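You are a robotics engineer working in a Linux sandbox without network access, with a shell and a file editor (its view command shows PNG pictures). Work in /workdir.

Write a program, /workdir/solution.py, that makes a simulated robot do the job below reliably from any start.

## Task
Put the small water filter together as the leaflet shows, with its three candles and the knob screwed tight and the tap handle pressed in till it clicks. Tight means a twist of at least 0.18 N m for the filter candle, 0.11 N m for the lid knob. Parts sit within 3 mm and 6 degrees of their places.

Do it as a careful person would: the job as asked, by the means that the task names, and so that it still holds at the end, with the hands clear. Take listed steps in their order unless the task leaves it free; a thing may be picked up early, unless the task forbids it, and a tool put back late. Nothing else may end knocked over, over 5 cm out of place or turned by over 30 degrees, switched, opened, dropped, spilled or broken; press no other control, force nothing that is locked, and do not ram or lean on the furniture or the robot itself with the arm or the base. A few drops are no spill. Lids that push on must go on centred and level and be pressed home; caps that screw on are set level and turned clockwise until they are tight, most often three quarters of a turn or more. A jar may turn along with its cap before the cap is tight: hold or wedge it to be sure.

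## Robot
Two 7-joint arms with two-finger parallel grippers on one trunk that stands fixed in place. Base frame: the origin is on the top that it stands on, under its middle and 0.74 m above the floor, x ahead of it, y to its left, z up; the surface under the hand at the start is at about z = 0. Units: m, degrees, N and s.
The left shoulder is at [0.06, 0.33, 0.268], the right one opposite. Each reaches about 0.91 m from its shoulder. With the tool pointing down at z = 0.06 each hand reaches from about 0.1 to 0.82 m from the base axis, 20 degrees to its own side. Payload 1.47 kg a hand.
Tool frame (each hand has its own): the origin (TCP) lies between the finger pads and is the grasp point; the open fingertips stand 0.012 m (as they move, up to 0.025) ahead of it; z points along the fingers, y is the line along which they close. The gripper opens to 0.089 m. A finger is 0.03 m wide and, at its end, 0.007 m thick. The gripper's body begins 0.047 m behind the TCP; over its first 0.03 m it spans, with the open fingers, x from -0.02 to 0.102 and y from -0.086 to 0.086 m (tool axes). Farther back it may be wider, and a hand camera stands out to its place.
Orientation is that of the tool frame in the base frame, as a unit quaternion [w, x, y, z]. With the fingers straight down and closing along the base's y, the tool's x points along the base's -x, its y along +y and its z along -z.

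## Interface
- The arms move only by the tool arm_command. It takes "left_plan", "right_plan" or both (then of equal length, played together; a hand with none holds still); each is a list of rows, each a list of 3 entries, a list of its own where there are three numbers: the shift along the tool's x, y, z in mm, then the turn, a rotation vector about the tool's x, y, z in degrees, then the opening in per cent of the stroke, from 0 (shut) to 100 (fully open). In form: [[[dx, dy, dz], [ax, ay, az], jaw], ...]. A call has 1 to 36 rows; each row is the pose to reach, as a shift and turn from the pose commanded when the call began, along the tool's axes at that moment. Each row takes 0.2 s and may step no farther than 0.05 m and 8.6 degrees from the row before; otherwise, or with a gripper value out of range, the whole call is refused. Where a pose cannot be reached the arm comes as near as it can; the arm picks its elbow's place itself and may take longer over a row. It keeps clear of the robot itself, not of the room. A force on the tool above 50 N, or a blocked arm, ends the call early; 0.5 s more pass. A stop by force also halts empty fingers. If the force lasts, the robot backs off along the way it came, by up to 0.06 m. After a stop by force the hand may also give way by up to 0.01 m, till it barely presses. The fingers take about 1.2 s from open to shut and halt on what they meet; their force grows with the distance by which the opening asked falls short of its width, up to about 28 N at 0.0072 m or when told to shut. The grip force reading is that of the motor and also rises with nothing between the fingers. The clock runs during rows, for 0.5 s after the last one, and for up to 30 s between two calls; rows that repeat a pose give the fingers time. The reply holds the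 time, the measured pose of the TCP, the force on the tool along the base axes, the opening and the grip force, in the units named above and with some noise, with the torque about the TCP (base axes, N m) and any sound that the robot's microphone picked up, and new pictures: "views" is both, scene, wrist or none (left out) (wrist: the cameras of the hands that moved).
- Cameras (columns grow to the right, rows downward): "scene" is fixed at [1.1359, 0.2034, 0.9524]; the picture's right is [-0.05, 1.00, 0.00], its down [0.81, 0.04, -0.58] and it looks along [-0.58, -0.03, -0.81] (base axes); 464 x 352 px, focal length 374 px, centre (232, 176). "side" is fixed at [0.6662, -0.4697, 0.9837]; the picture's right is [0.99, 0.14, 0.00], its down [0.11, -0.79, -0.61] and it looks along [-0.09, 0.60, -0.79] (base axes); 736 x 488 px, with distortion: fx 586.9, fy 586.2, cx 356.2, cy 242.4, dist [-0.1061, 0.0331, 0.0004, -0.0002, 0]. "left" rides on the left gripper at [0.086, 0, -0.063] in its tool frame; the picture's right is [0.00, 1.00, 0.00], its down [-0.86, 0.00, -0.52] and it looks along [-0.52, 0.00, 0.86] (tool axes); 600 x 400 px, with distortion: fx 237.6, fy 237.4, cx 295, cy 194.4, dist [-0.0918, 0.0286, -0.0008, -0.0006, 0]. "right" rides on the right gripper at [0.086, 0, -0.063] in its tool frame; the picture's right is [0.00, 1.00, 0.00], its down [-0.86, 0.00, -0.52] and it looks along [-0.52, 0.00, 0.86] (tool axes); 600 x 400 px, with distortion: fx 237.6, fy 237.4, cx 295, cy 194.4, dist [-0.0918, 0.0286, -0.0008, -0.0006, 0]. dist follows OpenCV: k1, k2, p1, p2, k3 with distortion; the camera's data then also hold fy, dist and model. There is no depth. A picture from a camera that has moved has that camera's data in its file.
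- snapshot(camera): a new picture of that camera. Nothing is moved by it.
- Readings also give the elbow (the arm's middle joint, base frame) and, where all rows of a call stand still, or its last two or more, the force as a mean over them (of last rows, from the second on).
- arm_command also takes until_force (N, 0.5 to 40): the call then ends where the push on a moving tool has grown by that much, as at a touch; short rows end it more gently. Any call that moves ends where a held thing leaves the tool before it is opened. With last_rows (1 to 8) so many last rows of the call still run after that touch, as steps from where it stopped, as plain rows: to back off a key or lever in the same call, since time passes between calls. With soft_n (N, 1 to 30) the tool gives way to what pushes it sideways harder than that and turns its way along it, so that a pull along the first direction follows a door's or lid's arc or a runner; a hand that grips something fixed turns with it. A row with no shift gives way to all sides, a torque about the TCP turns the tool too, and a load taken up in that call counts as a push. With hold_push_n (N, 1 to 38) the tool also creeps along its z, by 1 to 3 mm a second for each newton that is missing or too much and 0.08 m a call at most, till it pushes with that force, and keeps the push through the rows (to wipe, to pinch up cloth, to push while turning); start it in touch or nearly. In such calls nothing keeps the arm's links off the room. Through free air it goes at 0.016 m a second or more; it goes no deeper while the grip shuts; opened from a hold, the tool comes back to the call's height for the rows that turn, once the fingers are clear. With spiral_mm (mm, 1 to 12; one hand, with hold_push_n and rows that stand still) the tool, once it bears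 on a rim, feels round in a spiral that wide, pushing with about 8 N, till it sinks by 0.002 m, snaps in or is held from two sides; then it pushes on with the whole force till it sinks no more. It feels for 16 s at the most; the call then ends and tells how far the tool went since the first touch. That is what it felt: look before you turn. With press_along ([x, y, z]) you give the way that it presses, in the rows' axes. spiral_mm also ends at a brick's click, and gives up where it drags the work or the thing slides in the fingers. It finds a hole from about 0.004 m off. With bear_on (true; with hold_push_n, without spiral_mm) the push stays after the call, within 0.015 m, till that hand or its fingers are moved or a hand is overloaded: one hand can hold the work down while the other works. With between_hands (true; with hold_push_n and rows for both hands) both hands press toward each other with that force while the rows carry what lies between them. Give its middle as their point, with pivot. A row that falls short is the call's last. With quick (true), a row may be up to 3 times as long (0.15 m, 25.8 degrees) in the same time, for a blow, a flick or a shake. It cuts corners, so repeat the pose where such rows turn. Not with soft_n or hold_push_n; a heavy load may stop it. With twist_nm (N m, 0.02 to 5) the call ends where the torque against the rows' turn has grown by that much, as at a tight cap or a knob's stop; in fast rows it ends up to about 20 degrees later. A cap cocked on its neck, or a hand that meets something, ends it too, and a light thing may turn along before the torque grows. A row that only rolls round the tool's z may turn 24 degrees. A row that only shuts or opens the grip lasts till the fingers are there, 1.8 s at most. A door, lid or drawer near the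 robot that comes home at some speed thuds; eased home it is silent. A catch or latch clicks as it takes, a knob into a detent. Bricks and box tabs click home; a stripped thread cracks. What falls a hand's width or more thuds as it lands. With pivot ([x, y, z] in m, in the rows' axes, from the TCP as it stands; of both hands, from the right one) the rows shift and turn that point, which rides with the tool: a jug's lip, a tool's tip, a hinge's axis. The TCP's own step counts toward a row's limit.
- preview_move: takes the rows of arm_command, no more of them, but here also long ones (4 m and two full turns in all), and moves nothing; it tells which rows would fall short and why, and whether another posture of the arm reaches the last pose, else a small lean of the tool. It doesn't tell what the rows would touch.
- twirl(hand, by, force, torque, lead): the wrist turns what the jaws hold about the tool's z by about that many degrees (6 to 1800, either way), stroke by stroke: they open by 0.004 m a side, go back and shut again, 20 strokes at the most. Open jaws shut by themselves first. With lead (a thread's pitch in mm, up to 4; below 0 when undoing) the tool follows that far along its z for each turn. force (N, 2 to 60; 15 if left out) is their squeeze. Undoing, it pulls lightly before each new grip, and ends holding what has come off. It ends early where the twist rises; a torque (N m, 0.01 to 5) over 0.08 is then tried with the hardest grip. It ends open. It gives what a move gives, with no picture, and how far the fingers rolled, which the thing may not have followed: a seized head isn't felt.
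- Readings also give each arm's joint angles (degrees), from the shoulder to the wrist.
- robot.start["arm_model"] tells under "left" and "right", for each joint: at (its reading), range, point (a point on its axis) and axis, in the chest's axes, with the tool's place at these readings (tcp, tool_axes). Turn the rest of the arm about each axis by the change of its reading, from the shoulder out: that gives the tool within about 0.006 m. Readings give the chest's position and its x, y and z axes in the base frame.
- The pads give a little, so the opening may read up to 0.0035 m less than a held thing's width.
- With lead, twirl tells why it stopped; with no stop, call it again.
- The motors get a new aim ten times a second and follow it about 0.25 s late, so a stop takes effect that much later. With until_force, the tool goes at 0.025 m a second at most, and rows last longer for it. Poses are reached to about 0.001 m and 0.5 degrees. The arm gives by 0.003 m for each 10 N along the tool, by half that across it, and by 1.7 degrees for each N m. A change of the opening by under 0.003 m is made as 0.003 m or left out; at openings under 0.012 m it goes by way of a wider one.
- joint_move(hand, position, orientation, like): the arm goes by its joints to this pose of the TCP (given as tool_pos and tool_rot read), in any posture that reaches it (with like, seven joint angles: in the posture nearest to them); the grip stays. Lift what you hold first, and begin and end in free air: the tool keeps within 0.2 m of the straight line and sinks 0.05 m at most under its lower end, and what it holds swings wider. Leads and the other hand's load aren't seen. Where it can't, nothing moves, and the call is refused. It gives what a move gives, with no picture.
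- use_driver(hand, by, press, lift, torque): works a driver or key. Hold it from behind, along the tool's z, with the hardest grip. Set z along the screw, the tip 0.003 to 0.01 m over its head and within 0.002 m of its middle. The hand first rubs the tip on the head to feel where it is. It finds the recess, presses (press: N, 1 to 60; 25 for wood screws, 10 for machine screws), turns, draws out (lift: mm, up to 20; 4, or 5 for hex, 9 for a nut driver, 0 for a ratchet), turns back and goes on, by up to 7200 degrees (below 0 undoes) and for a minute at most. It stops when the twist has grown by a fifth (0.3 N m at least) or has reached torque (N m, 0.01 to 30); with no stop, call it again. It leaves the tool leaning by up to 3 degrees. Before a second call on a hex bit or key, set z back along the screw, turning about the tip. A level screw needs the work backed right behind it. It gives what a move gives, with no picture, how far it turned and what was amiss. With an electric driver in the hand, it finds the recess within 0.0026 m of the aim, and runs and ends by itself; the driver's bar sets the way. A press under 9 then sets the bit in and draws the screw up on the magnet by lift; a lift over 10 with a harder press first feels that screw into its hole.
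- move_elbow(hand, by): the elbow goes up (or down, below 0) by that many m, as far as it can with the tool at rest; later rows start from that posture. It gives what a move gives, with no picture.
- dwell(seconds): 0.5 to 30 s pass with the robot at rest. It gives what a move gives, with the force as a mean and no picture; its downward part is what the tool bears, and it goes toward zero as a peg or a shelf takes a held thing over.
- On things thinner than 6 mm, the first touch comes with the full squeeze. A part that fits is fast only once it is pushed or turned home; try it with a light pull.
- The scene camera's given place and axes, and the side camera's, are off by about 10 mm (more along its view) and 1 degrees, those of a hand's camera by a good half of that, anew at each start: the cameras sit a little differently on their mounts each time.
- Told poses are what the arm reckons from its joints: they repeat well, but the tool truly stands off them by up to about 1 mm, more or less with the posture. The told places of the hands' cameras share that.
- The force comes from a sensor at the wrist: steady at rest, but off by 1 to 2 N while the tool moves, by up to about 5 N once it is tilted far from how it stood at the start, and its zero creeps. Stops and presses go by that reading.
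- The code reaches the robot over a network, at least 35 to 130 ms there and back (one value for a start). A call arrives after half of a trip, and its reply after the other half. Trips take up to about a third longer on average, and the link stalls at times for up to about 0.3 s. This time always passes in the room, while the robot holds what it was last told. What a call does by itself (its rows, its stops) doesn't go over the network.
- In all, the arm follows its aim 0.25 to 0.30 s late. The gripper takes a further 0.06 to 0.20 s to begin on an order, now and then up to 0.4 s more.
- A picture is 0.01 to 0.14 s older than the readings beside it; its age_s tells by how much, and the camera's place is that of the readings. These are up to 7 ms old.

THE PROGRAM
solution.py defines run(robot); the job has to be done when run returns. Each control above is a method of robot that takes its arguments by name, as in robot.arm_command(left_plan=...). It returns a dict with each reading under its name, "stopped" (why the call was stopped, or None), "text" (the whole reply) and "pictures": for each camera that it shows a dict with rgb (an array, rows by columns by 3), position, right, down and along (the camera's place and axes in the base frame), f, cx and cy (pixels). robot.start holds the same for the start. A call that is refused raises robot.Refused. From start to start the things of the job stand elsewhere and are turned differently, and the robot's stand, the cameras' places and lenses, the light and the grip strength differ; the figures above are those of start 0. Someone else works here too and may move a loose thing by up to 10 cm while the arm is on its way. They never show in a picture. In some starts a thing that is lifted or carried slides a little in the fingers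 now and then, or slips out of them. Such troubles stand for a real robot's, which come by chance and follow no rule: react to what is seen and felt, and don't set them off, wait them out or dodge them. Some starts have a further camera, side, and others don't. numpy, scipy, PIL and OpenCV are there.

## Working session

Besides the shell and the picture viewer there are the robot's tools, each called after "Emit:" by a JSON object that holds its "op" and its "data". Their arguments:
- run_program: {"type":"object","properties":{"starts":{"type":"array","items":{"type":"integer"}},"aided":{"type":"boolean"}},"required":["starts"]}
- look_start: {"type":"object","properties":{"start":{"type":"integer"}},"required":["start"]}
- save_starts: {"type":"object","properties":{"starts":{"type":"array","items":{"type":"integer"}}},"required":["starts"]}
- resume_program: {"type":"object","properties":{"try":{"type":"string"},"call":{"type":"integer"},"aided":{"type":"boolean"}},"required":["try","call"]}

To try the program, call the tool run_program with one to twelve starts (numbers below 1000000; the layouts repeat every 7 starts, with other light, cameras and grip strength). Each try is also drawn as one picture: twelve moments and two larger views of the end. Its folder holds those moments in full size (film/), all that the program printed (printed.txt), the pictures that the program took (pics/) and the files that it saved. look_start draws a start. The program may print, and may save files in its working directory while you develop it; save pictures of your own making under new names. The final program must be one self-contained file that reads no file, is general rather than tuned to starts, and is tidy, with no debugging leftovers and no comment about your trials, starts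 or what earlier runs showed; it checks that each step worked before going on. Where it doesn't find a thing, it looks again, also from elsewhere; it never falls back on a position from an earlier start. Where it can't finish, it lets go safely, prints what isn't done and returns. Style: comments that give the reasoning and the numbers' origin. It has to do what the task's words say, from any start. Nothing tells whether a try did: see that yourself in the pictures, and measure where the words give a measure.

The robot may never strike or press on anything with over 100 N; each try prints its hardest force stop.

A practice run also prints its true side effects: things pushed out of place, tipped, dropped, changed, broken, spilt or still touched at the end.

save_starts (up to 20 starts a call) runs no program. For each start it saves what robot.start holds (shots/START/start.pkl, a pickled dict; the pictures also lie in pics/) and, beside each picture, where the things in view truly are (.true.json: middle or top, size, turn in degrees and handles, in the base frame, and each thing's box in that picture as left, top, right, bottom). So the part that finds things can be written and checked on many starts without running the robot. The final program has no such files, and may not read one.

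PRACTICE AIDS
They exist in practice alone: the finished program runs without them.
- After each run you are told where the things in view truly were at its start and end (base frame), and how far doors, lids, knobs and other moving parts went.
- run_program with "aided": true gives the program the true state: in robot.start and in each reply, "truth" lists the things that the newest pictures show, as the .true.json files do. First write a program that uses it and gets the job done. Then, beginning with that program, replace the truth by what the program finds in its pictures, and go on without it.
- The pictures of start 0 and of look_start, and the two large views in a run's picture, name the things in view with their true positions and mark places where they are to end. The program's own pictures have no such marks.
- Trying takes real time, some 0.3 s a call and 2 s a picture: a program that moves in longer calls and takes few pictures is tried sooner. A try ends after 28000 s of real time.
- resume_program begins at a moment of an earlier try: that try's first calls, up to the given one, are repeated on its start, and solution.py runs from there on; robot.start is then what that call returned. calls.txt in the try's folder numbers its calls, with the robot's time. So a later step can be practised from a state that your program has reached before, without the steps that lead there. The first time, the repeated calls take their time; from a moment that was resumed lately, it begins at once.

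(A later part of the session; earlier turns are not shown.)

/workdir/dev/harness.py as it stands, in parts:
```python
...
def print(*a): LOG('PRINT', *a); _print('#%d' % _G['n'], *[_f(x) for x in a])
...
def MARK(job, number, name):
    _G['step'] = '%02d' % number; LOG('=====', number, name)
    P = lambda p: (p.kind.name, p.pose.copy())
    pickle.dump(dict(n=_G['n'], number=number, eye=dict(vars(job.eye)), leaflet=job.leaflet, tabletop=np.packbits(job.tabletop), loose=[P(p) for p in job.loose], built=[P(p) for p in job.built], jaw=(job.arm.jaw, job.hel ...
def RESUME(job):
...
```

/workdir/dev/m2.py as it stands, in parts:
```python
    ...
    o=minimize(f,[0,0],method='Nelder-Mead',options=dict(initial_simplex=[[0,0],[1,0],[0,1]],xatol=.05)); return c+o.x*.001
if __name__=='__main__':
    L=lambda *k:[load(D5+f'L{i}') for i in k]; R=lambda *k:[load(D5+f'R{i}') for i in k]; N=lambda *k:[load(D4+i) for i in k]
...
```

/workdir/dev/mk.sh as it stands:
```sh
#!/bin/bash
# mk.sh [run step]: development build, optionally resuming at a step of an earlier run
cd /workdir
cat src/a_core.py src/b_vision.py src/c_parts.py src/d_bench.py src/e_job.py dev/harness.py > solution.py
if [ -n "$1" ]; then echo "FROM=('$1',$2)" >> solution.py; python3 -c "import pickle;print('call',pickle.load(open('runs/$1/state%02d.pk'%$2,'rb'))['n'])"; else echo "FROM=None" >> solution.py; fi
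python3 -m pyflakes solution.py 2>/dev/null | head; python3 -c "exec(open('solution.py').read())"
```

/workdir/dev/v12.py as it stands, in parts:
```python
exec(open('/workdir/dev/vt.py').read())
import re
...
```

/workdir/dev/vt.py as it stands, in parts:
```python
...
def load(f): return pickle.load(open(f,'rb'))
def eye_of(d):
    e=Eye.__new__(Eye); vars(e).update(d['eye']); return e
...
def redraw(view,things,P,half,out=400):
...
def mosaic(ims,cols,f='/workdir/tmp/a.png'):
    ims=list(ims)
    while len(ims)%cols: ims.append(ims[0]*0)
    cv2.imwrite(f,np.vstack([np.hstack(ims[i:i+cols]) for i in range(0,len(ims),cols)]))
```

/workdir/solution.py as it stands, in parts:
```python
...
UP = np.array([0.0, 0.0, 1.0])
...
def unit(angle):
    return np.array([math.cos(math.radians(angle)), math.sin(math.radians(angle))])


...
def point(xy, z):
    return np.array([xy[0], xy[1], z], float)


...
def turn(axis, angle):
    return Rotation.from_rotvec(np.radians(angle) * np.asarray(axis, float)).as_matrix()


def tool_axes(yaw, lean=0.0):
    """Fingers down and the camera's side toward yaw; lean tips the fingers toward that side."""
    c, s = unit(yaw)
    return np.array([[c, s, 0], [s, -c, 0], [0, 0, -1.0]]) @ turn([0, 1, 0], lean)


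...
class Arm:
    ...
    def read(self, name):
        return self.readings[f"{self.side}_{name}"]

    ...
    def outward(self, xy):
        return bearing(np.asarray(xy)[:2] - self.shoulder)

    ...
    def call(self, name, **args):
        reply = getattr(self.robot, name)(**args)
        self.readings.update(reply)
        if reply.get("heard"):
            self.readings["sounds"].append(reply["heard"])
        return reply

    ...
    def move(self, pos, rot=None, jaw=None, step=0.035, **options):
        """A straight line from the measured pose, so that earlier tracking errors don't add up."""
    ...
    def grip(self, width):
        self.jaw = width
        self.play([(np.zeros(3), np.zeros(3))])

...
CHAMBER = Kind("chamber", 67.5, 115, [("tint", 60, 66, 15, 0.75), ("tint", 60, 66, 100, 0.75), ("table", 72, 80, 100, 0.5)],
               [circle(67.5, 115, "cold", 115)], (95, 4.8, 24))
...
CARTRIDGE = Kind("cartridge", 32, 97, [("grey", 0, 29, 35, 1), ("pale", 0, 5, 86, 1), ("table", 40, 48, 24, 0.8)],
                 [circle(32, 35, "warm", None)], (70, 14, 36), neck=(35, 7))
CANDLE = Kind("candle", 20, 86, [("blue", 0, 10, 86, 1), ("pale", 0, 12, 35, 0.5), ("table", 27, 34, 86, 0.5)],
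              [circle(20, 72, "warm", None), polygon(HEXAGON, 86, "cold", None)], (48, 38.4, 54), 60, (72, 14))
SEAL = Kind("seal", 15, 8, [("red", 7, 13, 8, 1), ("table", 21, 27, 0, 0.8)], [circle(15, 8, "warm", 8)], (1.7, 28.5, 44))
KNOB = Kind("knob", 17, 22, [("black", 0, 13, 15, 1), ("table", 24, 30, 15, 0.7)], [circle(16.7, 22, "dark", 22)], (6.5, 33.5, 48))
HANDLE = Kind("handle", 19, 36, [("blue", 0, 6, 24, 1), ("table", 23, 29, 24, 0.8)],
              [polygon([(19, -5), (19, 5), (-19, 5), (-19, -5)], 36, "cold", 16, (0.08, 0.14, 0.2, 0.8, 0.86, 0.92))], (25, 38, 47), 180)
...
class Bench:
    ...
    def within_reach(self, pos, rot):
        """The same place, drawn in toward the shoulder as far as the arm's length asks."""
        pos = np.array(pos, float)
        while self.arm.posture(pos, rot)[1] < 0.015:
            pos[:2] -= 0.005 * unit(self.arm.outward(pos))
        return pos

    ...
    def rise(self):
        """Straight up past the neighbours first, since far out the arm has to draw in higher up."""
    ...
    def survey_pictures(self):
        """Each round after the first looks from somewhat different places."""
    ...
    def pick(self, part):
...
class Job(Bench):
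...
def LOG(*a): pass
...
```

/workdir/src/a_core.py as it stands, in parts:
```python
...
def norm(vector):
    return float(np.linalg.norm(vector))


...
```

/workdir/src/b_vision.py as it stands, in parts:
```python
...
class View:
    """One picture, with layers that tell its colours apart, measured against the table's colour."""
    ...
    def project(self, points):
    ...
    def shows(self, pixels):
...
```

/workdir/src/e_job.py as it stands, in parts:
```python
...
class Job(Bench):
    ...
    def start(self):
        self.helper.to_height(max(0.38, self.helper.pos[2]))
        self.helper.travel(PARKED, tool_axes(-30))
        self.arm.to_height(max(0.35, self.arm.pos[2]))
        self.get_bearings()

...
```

```bash
cd /workdir; python3 -c "
import pickle,json
s=pickle.load(open('shots/0/start.pkl','rb'))
print(s['arm_model']['left'])
import glob
f=glob.glob('shots/0/pics/*scene*.true.json')[0]
for t in json.load(open(f)) if isinstance(json.load(open(f)),list) else json.load(open(f))['things']: print(t)
"
```

```text
{'at': [-71.88, -29.11, 58.04, 121.03, 25.18, 76.81, 156.39], 'range': [[-175.0, 175.0], [-116.0, 118.0], [-175.0, 175.0], [-3.0, 181.0], [-175.0, 175.0], [-95.0, 178.0], [-175.0, 175.0]], 'point': [[0.06, 0.33, 0.0], [0.06, 0.33, 0.0], [0.0157, 0.1945, 0.256], [0.0656, 0.2038, 0.2696], [0.399, 0.3133, 0.2592], [0.399, 0.3133, 0.2592], [0.4686, 0.3435, 0.162]], 'axis': [[0.0, 0.0, -1.0], [-0.9504, 0.311, 0.0], [0.1513, 0.4623, -0.8737], [-0.2726, 0.8691, 0.4127], [-0.8922, -0.3889, 0.2298], [-0.3999, 0.9165, -0.0015], [0.001, 0.002, 1.0]], 'slides': [False, False, False, False, False, False, False], 'tcp': [0.4685, 0.3432, 0.0122], 'tool_axes': [[-1.0, 0.0005, 0.001], [0.0005, 1.0, -0.002], [-0.001, -0.002, -1.0]]}
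{'name': 'small filter tank', 'centre': [0.443, 0.085, 0.068], 'size': [0.144, 0.202, 0.135], 'yaw': 53.0, 'tilt': 0, 'foot_top_z': [0.0, 0.135], 'box': [176, 121, 231, 190]}
{'name': 'mineral cartridge', 'centre': [0.588, 0.43, 0.049], 'size': [0.064, 0.064, 0.097], 'yaw': 140.0, 'tilt': 0, 'foot_top_z': [0.0, 0.097], 'box': [305, 198, 330, 227]}
{'name': 'candle plate', 'centre': [0.619, 0.286, 0.017], 'size': [0.144, 0.144, 0.034], 'yaw': 135.0, 'tilt': 0, 'foot_top_z': [0.0, 0.034], 'box': [242, 198, 293, 247]}
{'name': 'candle seal', 'centre': [0.594, -0.023, 0.004], 'size': [0.03, 0.029, 0.008], 'yaw': 19.0, 'tilt': 0, 'foot_top_z': [0.0, 0.008], 'box': [155, 207, 166, 218]}
{'name': 'candle seal', 'centre': [0.598, 0.112, 0.004], 'size': [0.03, 0.029, 0.008], 'yaw': -60.0, 'tilt': 0, 'foot_top_z': [0.0, 0.008], 'box': [201, 210, 212, 221]}
{'name': 'candle seal', 'centre': [0.654, 0.0, 0.004], 'size': [0.03, 0.029, 0.008], 'yaw': 139.0, 'tilt': 0, 'foot_top_z': [0.0, 0.008], 'box': [159, 226, 171, 237]}
{'name': 'large gasket', 'centre': [0.177, 0.011, 0.029], 'size': [0.134, 0.134, 0.009], 'yaw': -53.0, 'tilt': 0, 'foot_top_z': [0.024, 0.033], 'box': [169, 92, 207, 121]}
{'name': 'upper chamber', 'centre': [0.35, -0.079, 0.058], 'size': [0.135, 0.135, 0.115], 'yaw': -53.0, 'tilt': 0, 'foot_top_z': [0.0, 0.115], 'box': [127, 109, 176, 164]}
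{'name': 'strainer', 'centre': [0.177, 0.011, 0.012], 'size': [0.14, 0.14, 0.024], 'yaw': -53.0, 'tilt': 0, 'foot_top_z': [0.0, 0.024], 'box': [168, 96, 208, 125]}
{'name': 'small filter lid', 'centre': [0.756, 0.162, 0.022], 'size': [0.144, 0.144, 0.044], 'yaw': -137.0, 'tilt': 0, 'foot_top_z': [0.0, 0.044], 'box': [193, 242, 247, 295]}
{'name': 'tap handle', 'centre': [0.514, 0.242, 0.018], 'size': [0.038, 0.022, 0.036], 'yaw': -60.0, 'tilt': 0, 'foot_top_z': [0.0, 0.036], 'box': [246, 184, 258, 195]}
{'name': 'filter candle', 'centre': [0.633, 0.504, 0.043], 'size': [0.04, 0.039, 0.086], 'yaw': 162.0, 'tilt': 0, 'foot_top_z': [0.0, 0.086], 'box': [337, 214, 357, 239]}
{'name': 'filter candle', 'centre': [0.686, 0.452, 0.043], 'size': [0.04, 0.039, 0.086], 'yaw': 159.0, 'tilt': 0, 'foot_top_z': [0.0, 0.086], 'box': [320, 231, 340, 256]}
{'name': 'filter candle', 'centre': [0.45, 0.276, 0.043], 'size': [0.04, 0.039, 0.086], 'yaw': -55.0, 'tilt': 0, 'foot_top_z': [0.0, 0.086], 'box': [257, 157, 271, 182]}
{'name': 'lid knob', 'centre': [0.562, 0.202, 0.011], 'size': [0.034, 0.034, 0.022], 'yaw': -45.0, 'tilt': 0, 'foot_top_z': [0.0, 0.022], 'box': [232, 199, 244, 211]}
{'name': 'water filter leaflet', 'centre': [0.4, 0.522, 0.133], 'size': [0.42, 0.193, 0.265], 'yaw': 55.0, 'tilt': 0, 'foot_top_z': [0.0, 0.265], 'box': [269, 75, 452, 223]}
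```

```bash
cd /workdir; python3 - <<'E'
import cv2,glob,numpy as np
ims=[]
for s in range(7):
    f=glob.glob(f'shots/{s}/pics/*scene*.png')[0]
    ims.append(cv2.imread(f))
ims.append(ims[0]*0)
cv2.imwrite('tmp/a.png',np.vstack([np.hstack(ims[:4]),np.hstack(ims[4:])]))
E
```

```text
(no output)
```

View /workdir/tmp/a.png

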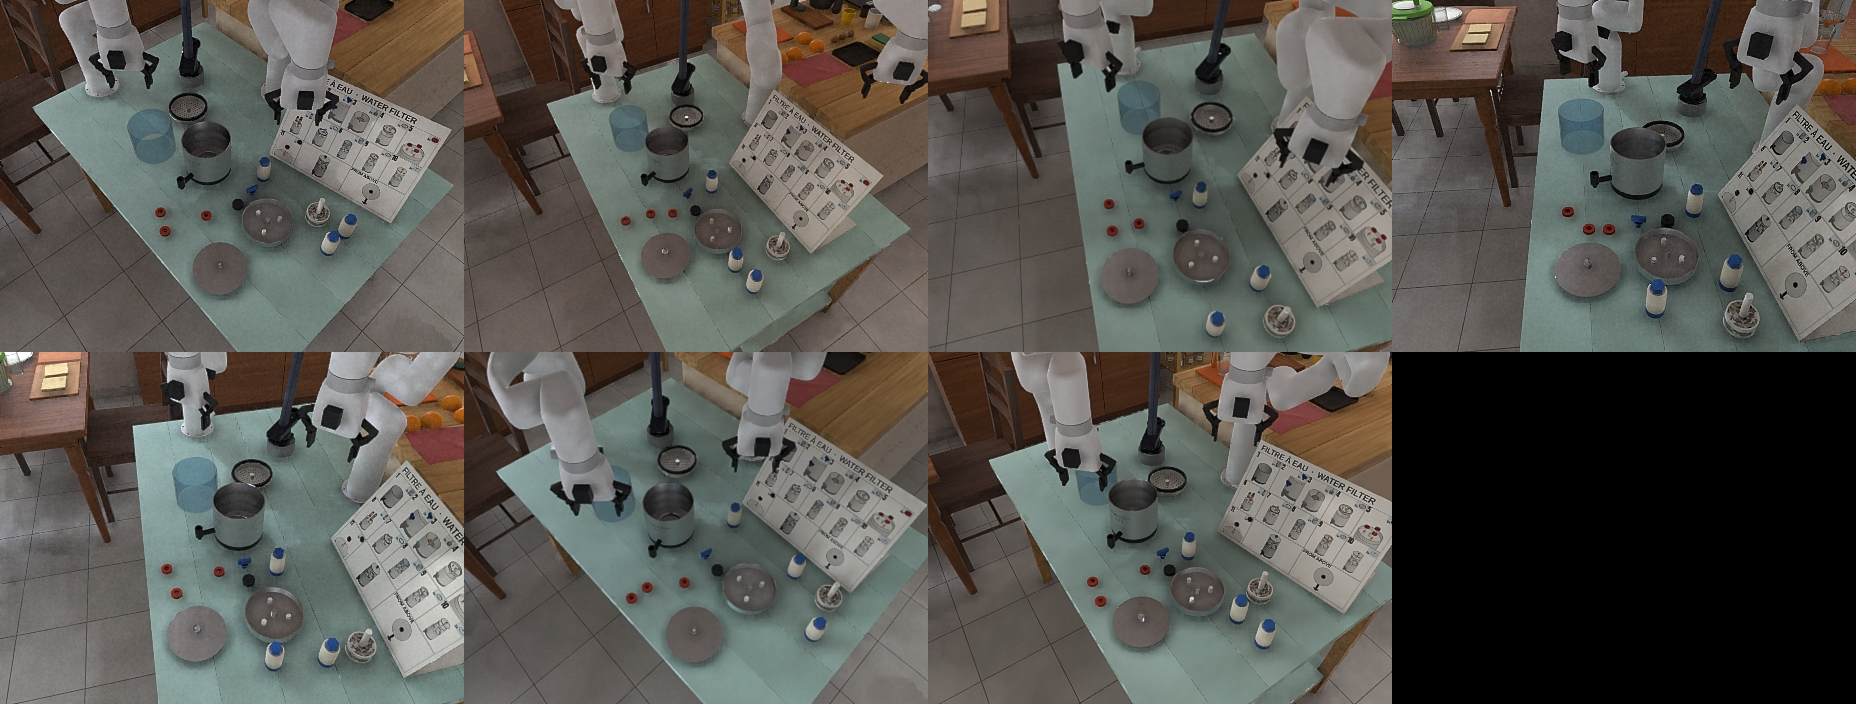

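```bash
cd /workdir; cp -r src dev/src_029; cat > dev/drop2.py <<'E'

def _drop(job, kind, rng, lean=None):
    arm = job.arm
    part = [p for p in job.loose if p.kind is kind][-1]
    try:
        job.pick(part)
        yaw = arm.yaw
        d = unit(arm.outward(part.xy) + rng.uniform(0, 360))
        lean = rng.uniform(15, 40) if lean is None else lean
        pos = point(part.xy, rng.uniform(.07, .13) + kind.tip + .03)
        if job.leaflet and (part.xy - job.leaflet[0]) @ unit(job.leaflet[1]) > -.12: pos[:2] -= .05 * unit(job.leaflet[1])
        rot = turn(point(d, 0), lean) @ arm.rot
        arm.move(job.within_reach(pos, arm.rot)); arm.move(arm.pos, rot)
        job.held = None; arm.grip(kind.opening + .01)
    except Trouble as e:
        LOG('drop trouble', kind.name, str(e)); job.held = None; arm.grip(.06)
        if part in job.loose: job.loose.remove(part)
    arm.call('dwell', seconds=2); arm.goal = (arm.pos, tool_axes(arm.yaw)); arm.move(arm.pos + .03 * UP); job.rise()
def _run(robot):
    job = Job(robot); RESUME(job); MARK(job, 0, 'start'); job.start(); MARK(job, 1, 'drops')
    rng = np.random.default_rng(int(robot.start['left_tool_pos'][0] * 1e4))
    for kind in (KNOB, HANDLE, CARTRIDGE, CANDLE, CANDLE, SEAL):
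        _drop(job, kind, rng)
    _drop(job, CHAMBER, rng, 35)
    MARK(job, 2, 'survey'); job.survey_pictures(); MARK(job, 3, 'end')
E
dev/mk.sh; cat dev/drop2.py >> solution.py; python3 -c "exec(open('solution.py').read())"
```

```text
(no output)
```

Emit:
{"op": "run_program", "data": {"starts": [1,3,4,5], "aided": true}}

```text
start 1: the program ran to its end; ended at 334 s after 229 calls; force stops 0; side effects: none; picture: runs/030_start1/film.png
truly, at the start (base frame, m): small filter tank middle [0.424, 0.05, 0.068], turned 65.0 degrees; mineral cartridge middle [0.633, 0.467, 0.049], turned 148.0 degrees; candle plate middle [0.619, 0.286, 0.017], turned 135.0 degrees; candle seal middle [0.648, -0.002, 0.004], turned 18.0 degrees; candle seal middle [0.584, 0.133, 0.004], turned -44.0 degrees; candle seal middle [0.604, 0.065, 0.004], turned 164.0 degrees; large gasket middle [0.137, 0.055, 0.029], turned -43.0 degrees; upper chamber middle [0.296, -0.12, 0.058], turned -11.0 degrees; strainer middle [0.137, 0.055, 0.012], turned -43.0 degrees; small filter lid middle [0.729, 0.157, 0.022], turned -135.0 degrees; tap handle middle [0.508, 0.162, 0.018], turned -30.0 degrees; filter candle middle [0.759, 0.415, 0.043], turned 119.0 degrees; filter candle middle [0.712, 0.356, 0.043], turned 112.0 degrees; filter candle middle [0.455, 0.23, 0.043], turned -42.0 degrees; lid knob middle [0.562, 0.202, 0.011], turned -45.0 degrees; water filter leaflet middle [0.405, 0.482, 0.133], turned 46.0 degrees
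truly, at the end (base frame, m): small filter tank middle [0.424, 0.05, 0.068], turned 65.0 degrees; mineral cartridge middle [0.661, 0.393, 0.049], turned 138.0 degrees; candle plate middle [0.615, 0.277, 0.017], turned 138.0 degrees; candle seal middle [0.648, -0.002, 0.004], turned 18.0 degrees; candle seal middle [0.584, 0.133, 0.004], turned -44.0 degrees; candle seal middle [0.467, 0.095, 0.014], turned -59.0 degrees; large gasket middle [0.137, 0.055, 0.029], turned -43.0 degrees; upper chamber middle [0.183, -0.182, 0.058], turned -13.0 degrees; strainer middle [0.137, 0.055, 0.012], turned -43.0 degrees; small filter lid middle [0.729, 0.157, 0.022], turned -135.0 degrees; tap handle middle [0.538, 0.181, 0.011], turned -170.0 degrees; filter candle middle [0.768, 0.408, 0.043], turned 104.0 degrees; filter candle middle [0.712, 0.356, 0.043], turned 112.0 degrees; filter candle middle [0.494, 0.14, 0.02], turned 4.0 degrees; lid knob middle [0.593, 0.173, 0.016], turned -89.0 degrees; water filter leaflet middle [0.405, 0.482, 0.133], turned 46.0 degrees
end at 229 334.1 real 345

start 3: the program ran to its end; ended at 355 s after 232 calls; force stops 0; side effects: none; picture: runs/030_start3/film.png
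truly, at the start (base frame, m): small filter tank middle [0.457, 0.075, 0.068], turned 57.0 degrees; mineral cartridge middle [0.64, 0.508, 0.049], turned 141.0 degrees; candle plate middle [0.603, 0.306, 0.017], turned 134.0 degrees; candle seal middle [0.637, 0.03, 0.004], turned 25.0 degrees; candle seal middle [0.616, 0.149, 0.004], turned -45.0 degrees; candle seal middle [0.647, 0.111, 0.004], turned 134.0 degrees; large gasket middle [0.221, 0.029, 0.029], turned -25.0 degrees; upper chamber middle [0.386, -0.156, 0.058], turned -55.0 degrees; strainer middle [0.221, 0.029, 0.012], turned -25.0 degrees; small filter lid middle [0.736, 0.191, 0.022], turned -130.0 degrees; tap handle middle [0.561, 0.195, 0.018], turned -59.0 degrees; filter candle middle [0.57, 0.446, 0.043], turned 156.0 degrees; filter candle middle [0.721, 0.36, 0.043], turned 161.0 degrees; filter candle middle [0.431, 0.273, 0.043], turned -35.0 degrees; lid knob middle [0.508, 0.246, 0.011], turned -55.0 degrees; water filter leaflet middle [0.395, 0.513, 0.133], turned 50.0 degrees
truly, at the end (base frame, m): small filter tank middle [0.457, 0.075, 0.068], turned 57.0 degrees; mineral cartridge middle [0.637, 0.428, 0.049], turned 156.0 degrees; candle plate middle [0.607, 0.308, 0.017], turned 136.0 degrees; candle seal middle [0.637, 0.03, 0.004], turned 25.0 degrees; candle seal middle [0.625, 0.157, 0.004], turned 10.0 degrees; candle seal middle [0.647, 0.111, 0.004], turned 134.0 degrees; large gasket middle [0.221, 0.029, 0.029], turned -25.0 degrees; upper chamber middle [0.471, -0.144, 0.067], turned -58.0 degrees; strainer middle [0.221, 0.029, 0.012], turned -25.0 degrees; small filter lid middle [0.736, 0.191, 0.022], turned -130.0 degrees; tap handle middle [0.561,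 0.109, 0.011], turned 96.0 degrees; filter candle middle [0.511, 0.441, 0.019], turned 2.0 degrees; filter candle middle [0.721, 0.36, 0.043], turned 161.0 degrees; filter candle middle [0.526, 0.175, 0.02], turned 71.0 degrees; lid knob middle [0.452, 0.31, 0.011], turned -48.0 degrees; water filter leaflet middle [0.395, 0.513, 0.133], turned 50.0 degrees
end at 232 354.7 real 360

start 4: the program ran to its end; ended at 332 s after 218 calls; force stops 0; side effects: none; picture: runs/030_start4/film.png
truly, at the start (base frame, m): small filter tank middle [0.446, 0.065, 0.068], turned 51.0 degrees; mineral cartridge middle [0.584, 0.518, 0.049], turned 130.0 degrees; candle plate middle [0.617, 0.307, 0.017], turned 135.0 degrees; candle seal middle [0.645, -0.01, 0.004], turned 67.0 degrees; candle seal middle [0.575, 0.116, 0.004], turned -38.0 degrees; candle seal middle [0.692, 0.061, 0.004], turned 134.0 degrees; large gasket middle [0.198, -0.004, 0.029], turned -25.0 degrees; upper chamber middle [0.371, -0.105, 0.058], turned -46.0 degrees; strainer middle [0.198, -0.004, 0.012], turned -25.0 degrees; small filter lid middle [0.755, 0.172, 0.022], turned -149.0 degrees; tap handle middle [0.524, 0.165, 0.018], turned -45.0 degrees; filter candle middle [0.719, 0.362, 0.043], turned 139.0 degrees; filter candle middle [0.646, 0.461, 0.043], turned 153.0 degrees; filter candle middle [0.485, 0.245, 0.043], turned -74.0 degrees; lid knob middle [0.562, 0.202, 0.011], turned -45.0 degrees; water filter leaflet middle [0.379, 0.543, 0.133], turned 46.0 degrees
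truly, at the end (base frame, m): 
end at 218 331.6 real 338

start 5: the program ran to its end; ended at 365 s after 233 calls; force stops 0; side effects: none; picture: runs/030_start5/film.png
truly, at the start (base frame, m): small filter tank middle [0.44, 0.051, 0.068], turned 68.0 degrees; mineral cartridge middle [0.644, 0.496, 0.049], turned 159.0 degrees; candle plate middle [0.619, 0.286, 0.017], turned 135.0 degrees; candle seal middle [0.614, 0.008, 0.004], turned 43.0 degrees; candle seal middle [0.598, 0.11, 0.004], turned -32.0 degrees; candle seal middle [0.647, -0.031, 0.004], turned 116.0 degrees; large gasket middle [0.137, 0.069, 0.029], turned -30.0 degrees; upper chamber middle [0.325, -0.125, 0.058], turned -49.0 degrees; strainer middle [0.137, 0.069, 0.012], turned -30.0 degrees; small filter lid middle [0.743, 0.141, 0.022], turned -135.0 degrees; tap handle middle [0.515, 0.169, 0.018], turned -58.0 degrees; filter candle middle [0.738, 0.442, 0.043], turned 130.0 degrees; filter candle middle [0.561, 0.418, 0.043], turned 160.0 degrees; filter candle middle [0.386, 0.255, 0.043], turned -78.0 degrees; lid knob middle [0.562, 0.202, 0.011], turned -45.0 degrees; water filter leaflet middle [0.402, 0.496, 0.133], turned 42.0 degrees
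truly, at the end (base frame, m): small filter tank middle [0.441, 0.051, 0.068], turned 69.0 degrees; mineral cartridge middle [0.727, 0.507, 0.049], turned 142.0 degrees; candle plate middle [0.618, 0.285, 0.017], turned 135.0 degrees; candle seal middle [0.563, -0.066, 0.004], turned 175.0 degrees; candle seal middle [0.598, 0.11, 0.004], turned -32.0 degrees; candle seal middle [0.647, -0.031, 0.004], turned 116.0 degrees; large gasket middle [0.137, 0.069, 0.029], turned -30.0 degrees; upper chamber middle [0.348, -0.073, 0.058], turned -47.0 degrees; strainer middle [0.137, 0.069, 0.012], turned -30.0 degrees; small filter lid middle [0.743, 0.141, 0.022], turned -135.0 degrees; tap handle middle [0.568, 0.135, 0.011], turned 161.0 degrees; filter candle middle [0.606, 0.402, 0.02], turned -156.0 degrees; filter candle middle [0.56, 0.419, 0.043], turned 160.0 degrees; filter candle middle [0.39, 0.245, 0.043], turned -115.0 degrees; lid knob middle [0.639, 0.063, 0.014], turned 18.0 degrees; water filter leaflet middle [0.402, 0.496, 0.133], turned 42.0 degrees
end at 233 365.0 real 366
```

```bash
cd /workdir; for s in 1 3 4 5; do echo == $s; grep -v pick runs/030_start$s/log.txt | grep -v TRUTH | cut -c1-160; python3 - <<E
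import glob,pickle
T={}
for f in sorted(glob.glob('runs/030_start$s/*_02.pkl')):
    for t in pickle.load(open(f,'rb'))['truth'] or []: T[(t['name'],tuple(t['centre']))]=t
for t in T.values():
    if t['tilt']>3: print({k:v for k,v in t.items() if k!='box'})
E
done; ls runs/030_start1/*_02.pkl
```

```text
== 1
#0 t0 ===== 0 start
#62 t100 ===== 1 drops
#100 t153 heard thud
#120 t181 heard thud
#158 t236 heard thud
#178 t263 heard thud
#199 t292 ===== 2 survey
#229 t334 ===== 3 end
{'name': 'candle seal', 'centre': [0.467, 0.095, 0.014], 'size': [0.03, 0.029, 0.008], 'yaw': -59.0, 'tilt': 90, 'foot_top_z': [-0.006, 0.035]}
{'name': 'tap handle', 'centre': [0.538, 0.181, 0.011], 'size': [0.038, 0.022, 0.036], 'yaw': -170.0, 'tilt': 110, 'foot_top_z': [-0.006, 0.027]}
{'name': 'filter candle', 'centre': [0.494, 0.14, 0.02], 'size': [0.04, 0.039, 0.086], 'yaw': 4.0, 'tilt': 90, 'foot_top_z': [-0.008, 0.047]}
{'name': 'lid knob', 'centre': [0.593, 0.173, 0.016], 'size': [0.034, 0.034, 0.022], 'yaw': -89.0, 'tilt': 84, 'foot_top_z': [-0.007, 0.039]}
== 3
#0 t0 ===== 0 start
#62 t104 ===== 1 drops
#80 t134 heard thud
#99 t160 heard thud
#120 t190 heard thud
#160 t251 heard thud
#179 t277 heard thud
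#199 t304 heard thud
#202 t310 ===== 2 survey
#232 t355 ===== 3 end
{'name': 'upper chamber', 'centre': [0.471, -0.144, 0.067], 'size': [0.135, 0.135, 0.115], 'yaw': -58.0, 'tilt': 90, 'foot_top_z': [-0.018, 0.153]}
{'name': 'tap handle', 'centre': [0.561, 0.109, 0.011], 'size': [0.038, 0.022, 0.036], 'yaw': 96.0, 'tilt': 110, 'foot_top_z': [-0.006, 0.027]}
{'name': 'filter candle', 'centre': [0.511, 0.441, 0.019], 'size': [0.04, 0.039, 0.086], 'yaw': 2.0, 'tilt': 90, 'foot_top_z': [-0.002, 0.04]}
{'name': 'filter candle', 'centre': [0.526, 0.175, 0.02], 'size': [0.04, 0.039, 0.086], 'yaw': 71.0, 'tilt': 90, 'foot_top_z': [-0.006, 0.045]}
{'name': 'lid knob', 'centre': [0.452, 0.31, 0.011], 'size': [0.034, 0.034, 0.022], 'yaw': -48.0, 'tilt': 180, 'foot_top_z': [0.0, 0.022]}
== 4
#0 t0 ===== 0 start
#62 t107 ===== 1 drops
#80 t135 heard thud
#100 t163 heard thud
#139 t217 heard thud
#146 t227 drop trouble candle the candle is no longer where it was seen
#167 t256 heard thud
#188 t288 ===== 2 survey
#218 t332 ===== 3 end
== 5
#0 t0 ===== 0 start
#62 t113 ===== 1 drops
#80 t143 heard thud
#100 t170 heard thud
#121 t199 heard thud
#140 t227 heard thud
#160 t258 heard thud
#180 t287 heard thud
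#203 t321 ===== 2 survey
#233 t365 ===== 3 end
{'name': 'tap handle', 'centre': [0.568, 0.135, 0.011], 'size': [0.038, 0.022, 0.036], 'yaw': 161.0, 'tilt': 110, 'foot_top_z': [-0.006, 0.027]}
{'name': 'filter candle', 'centre': [0.606, 0.402, 0.02], 'size': [0.04, 0.039, 0.086], 'yaw': -156.0, 'tilt': 90, 'foot_top_z': [-0.008, 0.047]}
{'name': 'lid knob', 'centre': [0.639, 0.063, 0.014], 'size': [0.034, 0.034, 0.022], 'yaw': 18.0, 'tilt': 39, 'foot_top_z': [-0.009, 0.036]}
runs/030_start1/0202_02.pkl
runs/030_start1/0205_02.pkl
runs/030_start1/0208_02.pkl
runs/030_start1/0211_02.pkl
runs/030_start1/0214_02.pkl
runs/030_start1/0217_02.pkl
runs/030_start1/0220_02.pkl
runs/030_start1/0223_02.pkl
runs/030_start1/0226_02.pkl
runs/030_start1/0229_02.pkl
```

View /workdir/runs/030_start4/film.png

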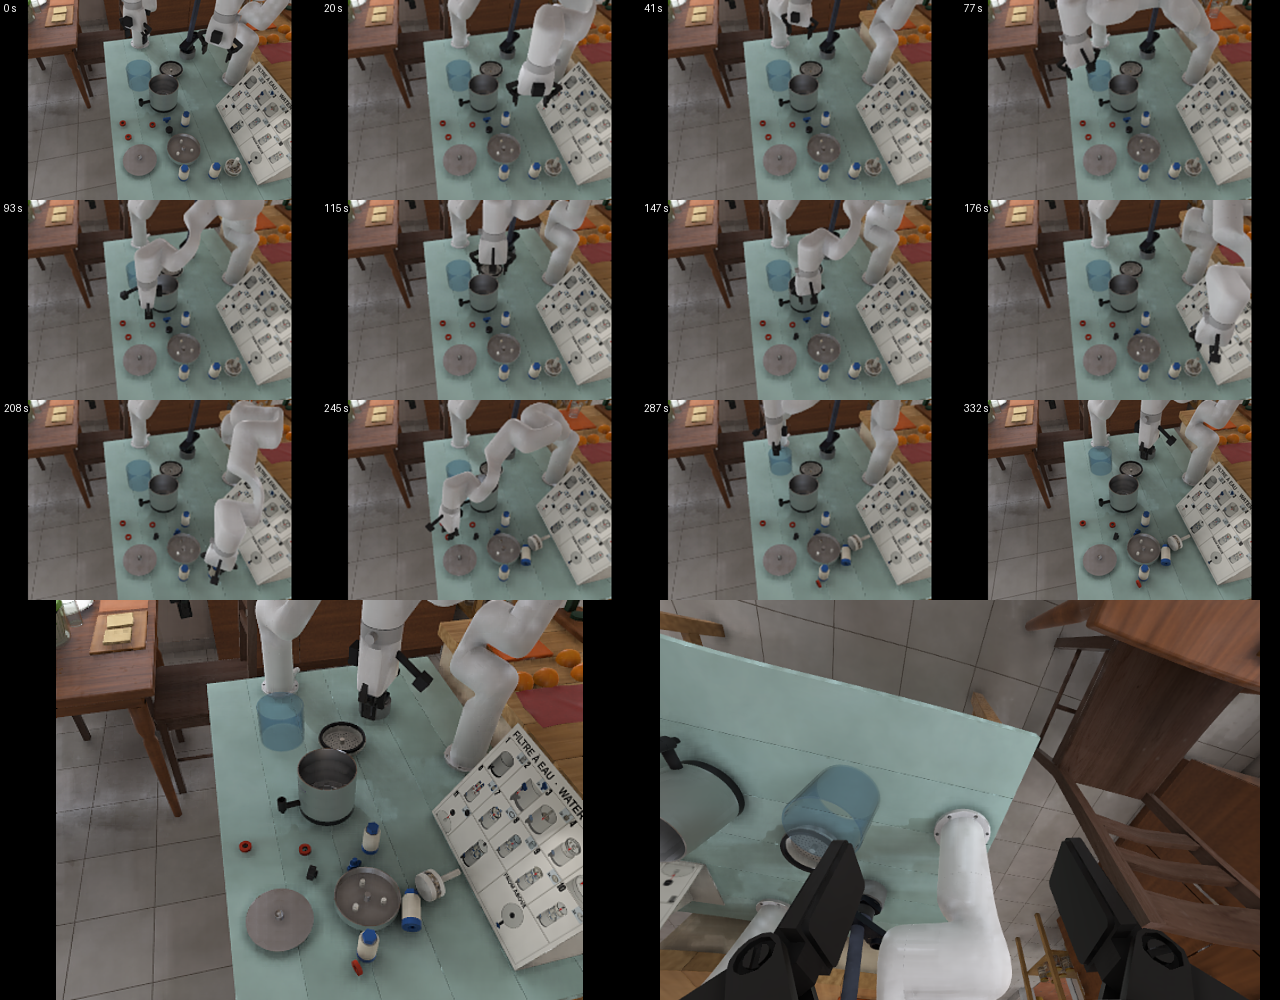

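```bash
cd /workdir; cat > dev/w1.py <<'E'
exec(open('/workdir/dev/vt.py').read())
def fallen(run):
    T={}
    for f in sorted(glob.glob(f'/workdir/runs/{run}/*_02.pkl')):
        for t in load(f)['truth'] or []: T[(t['name'],tuple(t['centre']))]=t
    return [t for t in T.values() if t['tilt']>3]
def views2(run): 
    return [View(load(f)['pic'],eye_of(load(f))) for f in sorted(glob.glob(f'/workdir/runs/{run}/*_02.pkl'))]
if __name__=='__main__':
  ims=[]
  for s in (1,3,5):
    run=f'030_start{s}'; V=views2(run)
    for t in fallen(run):
        c=np.array(t['centre']); vs=sorted((v for v in V if v.shows(v.project(c))),key=lambda v:norm(v.pos[:2]-c[:2]))[:2]
        for v in vs:
            im=redraw(v,[],c,max(t['size'])*500+8,240); cv2.putText(im,f"{s} {t['name'][-7:]} {t['tilt']} {t['yaw']}",(2,14),0,.5,(0,255,255)); ims.append(im)
  mosaic(ims,6)
E
python3 dev/w1.py
```

```text
(no output)
```

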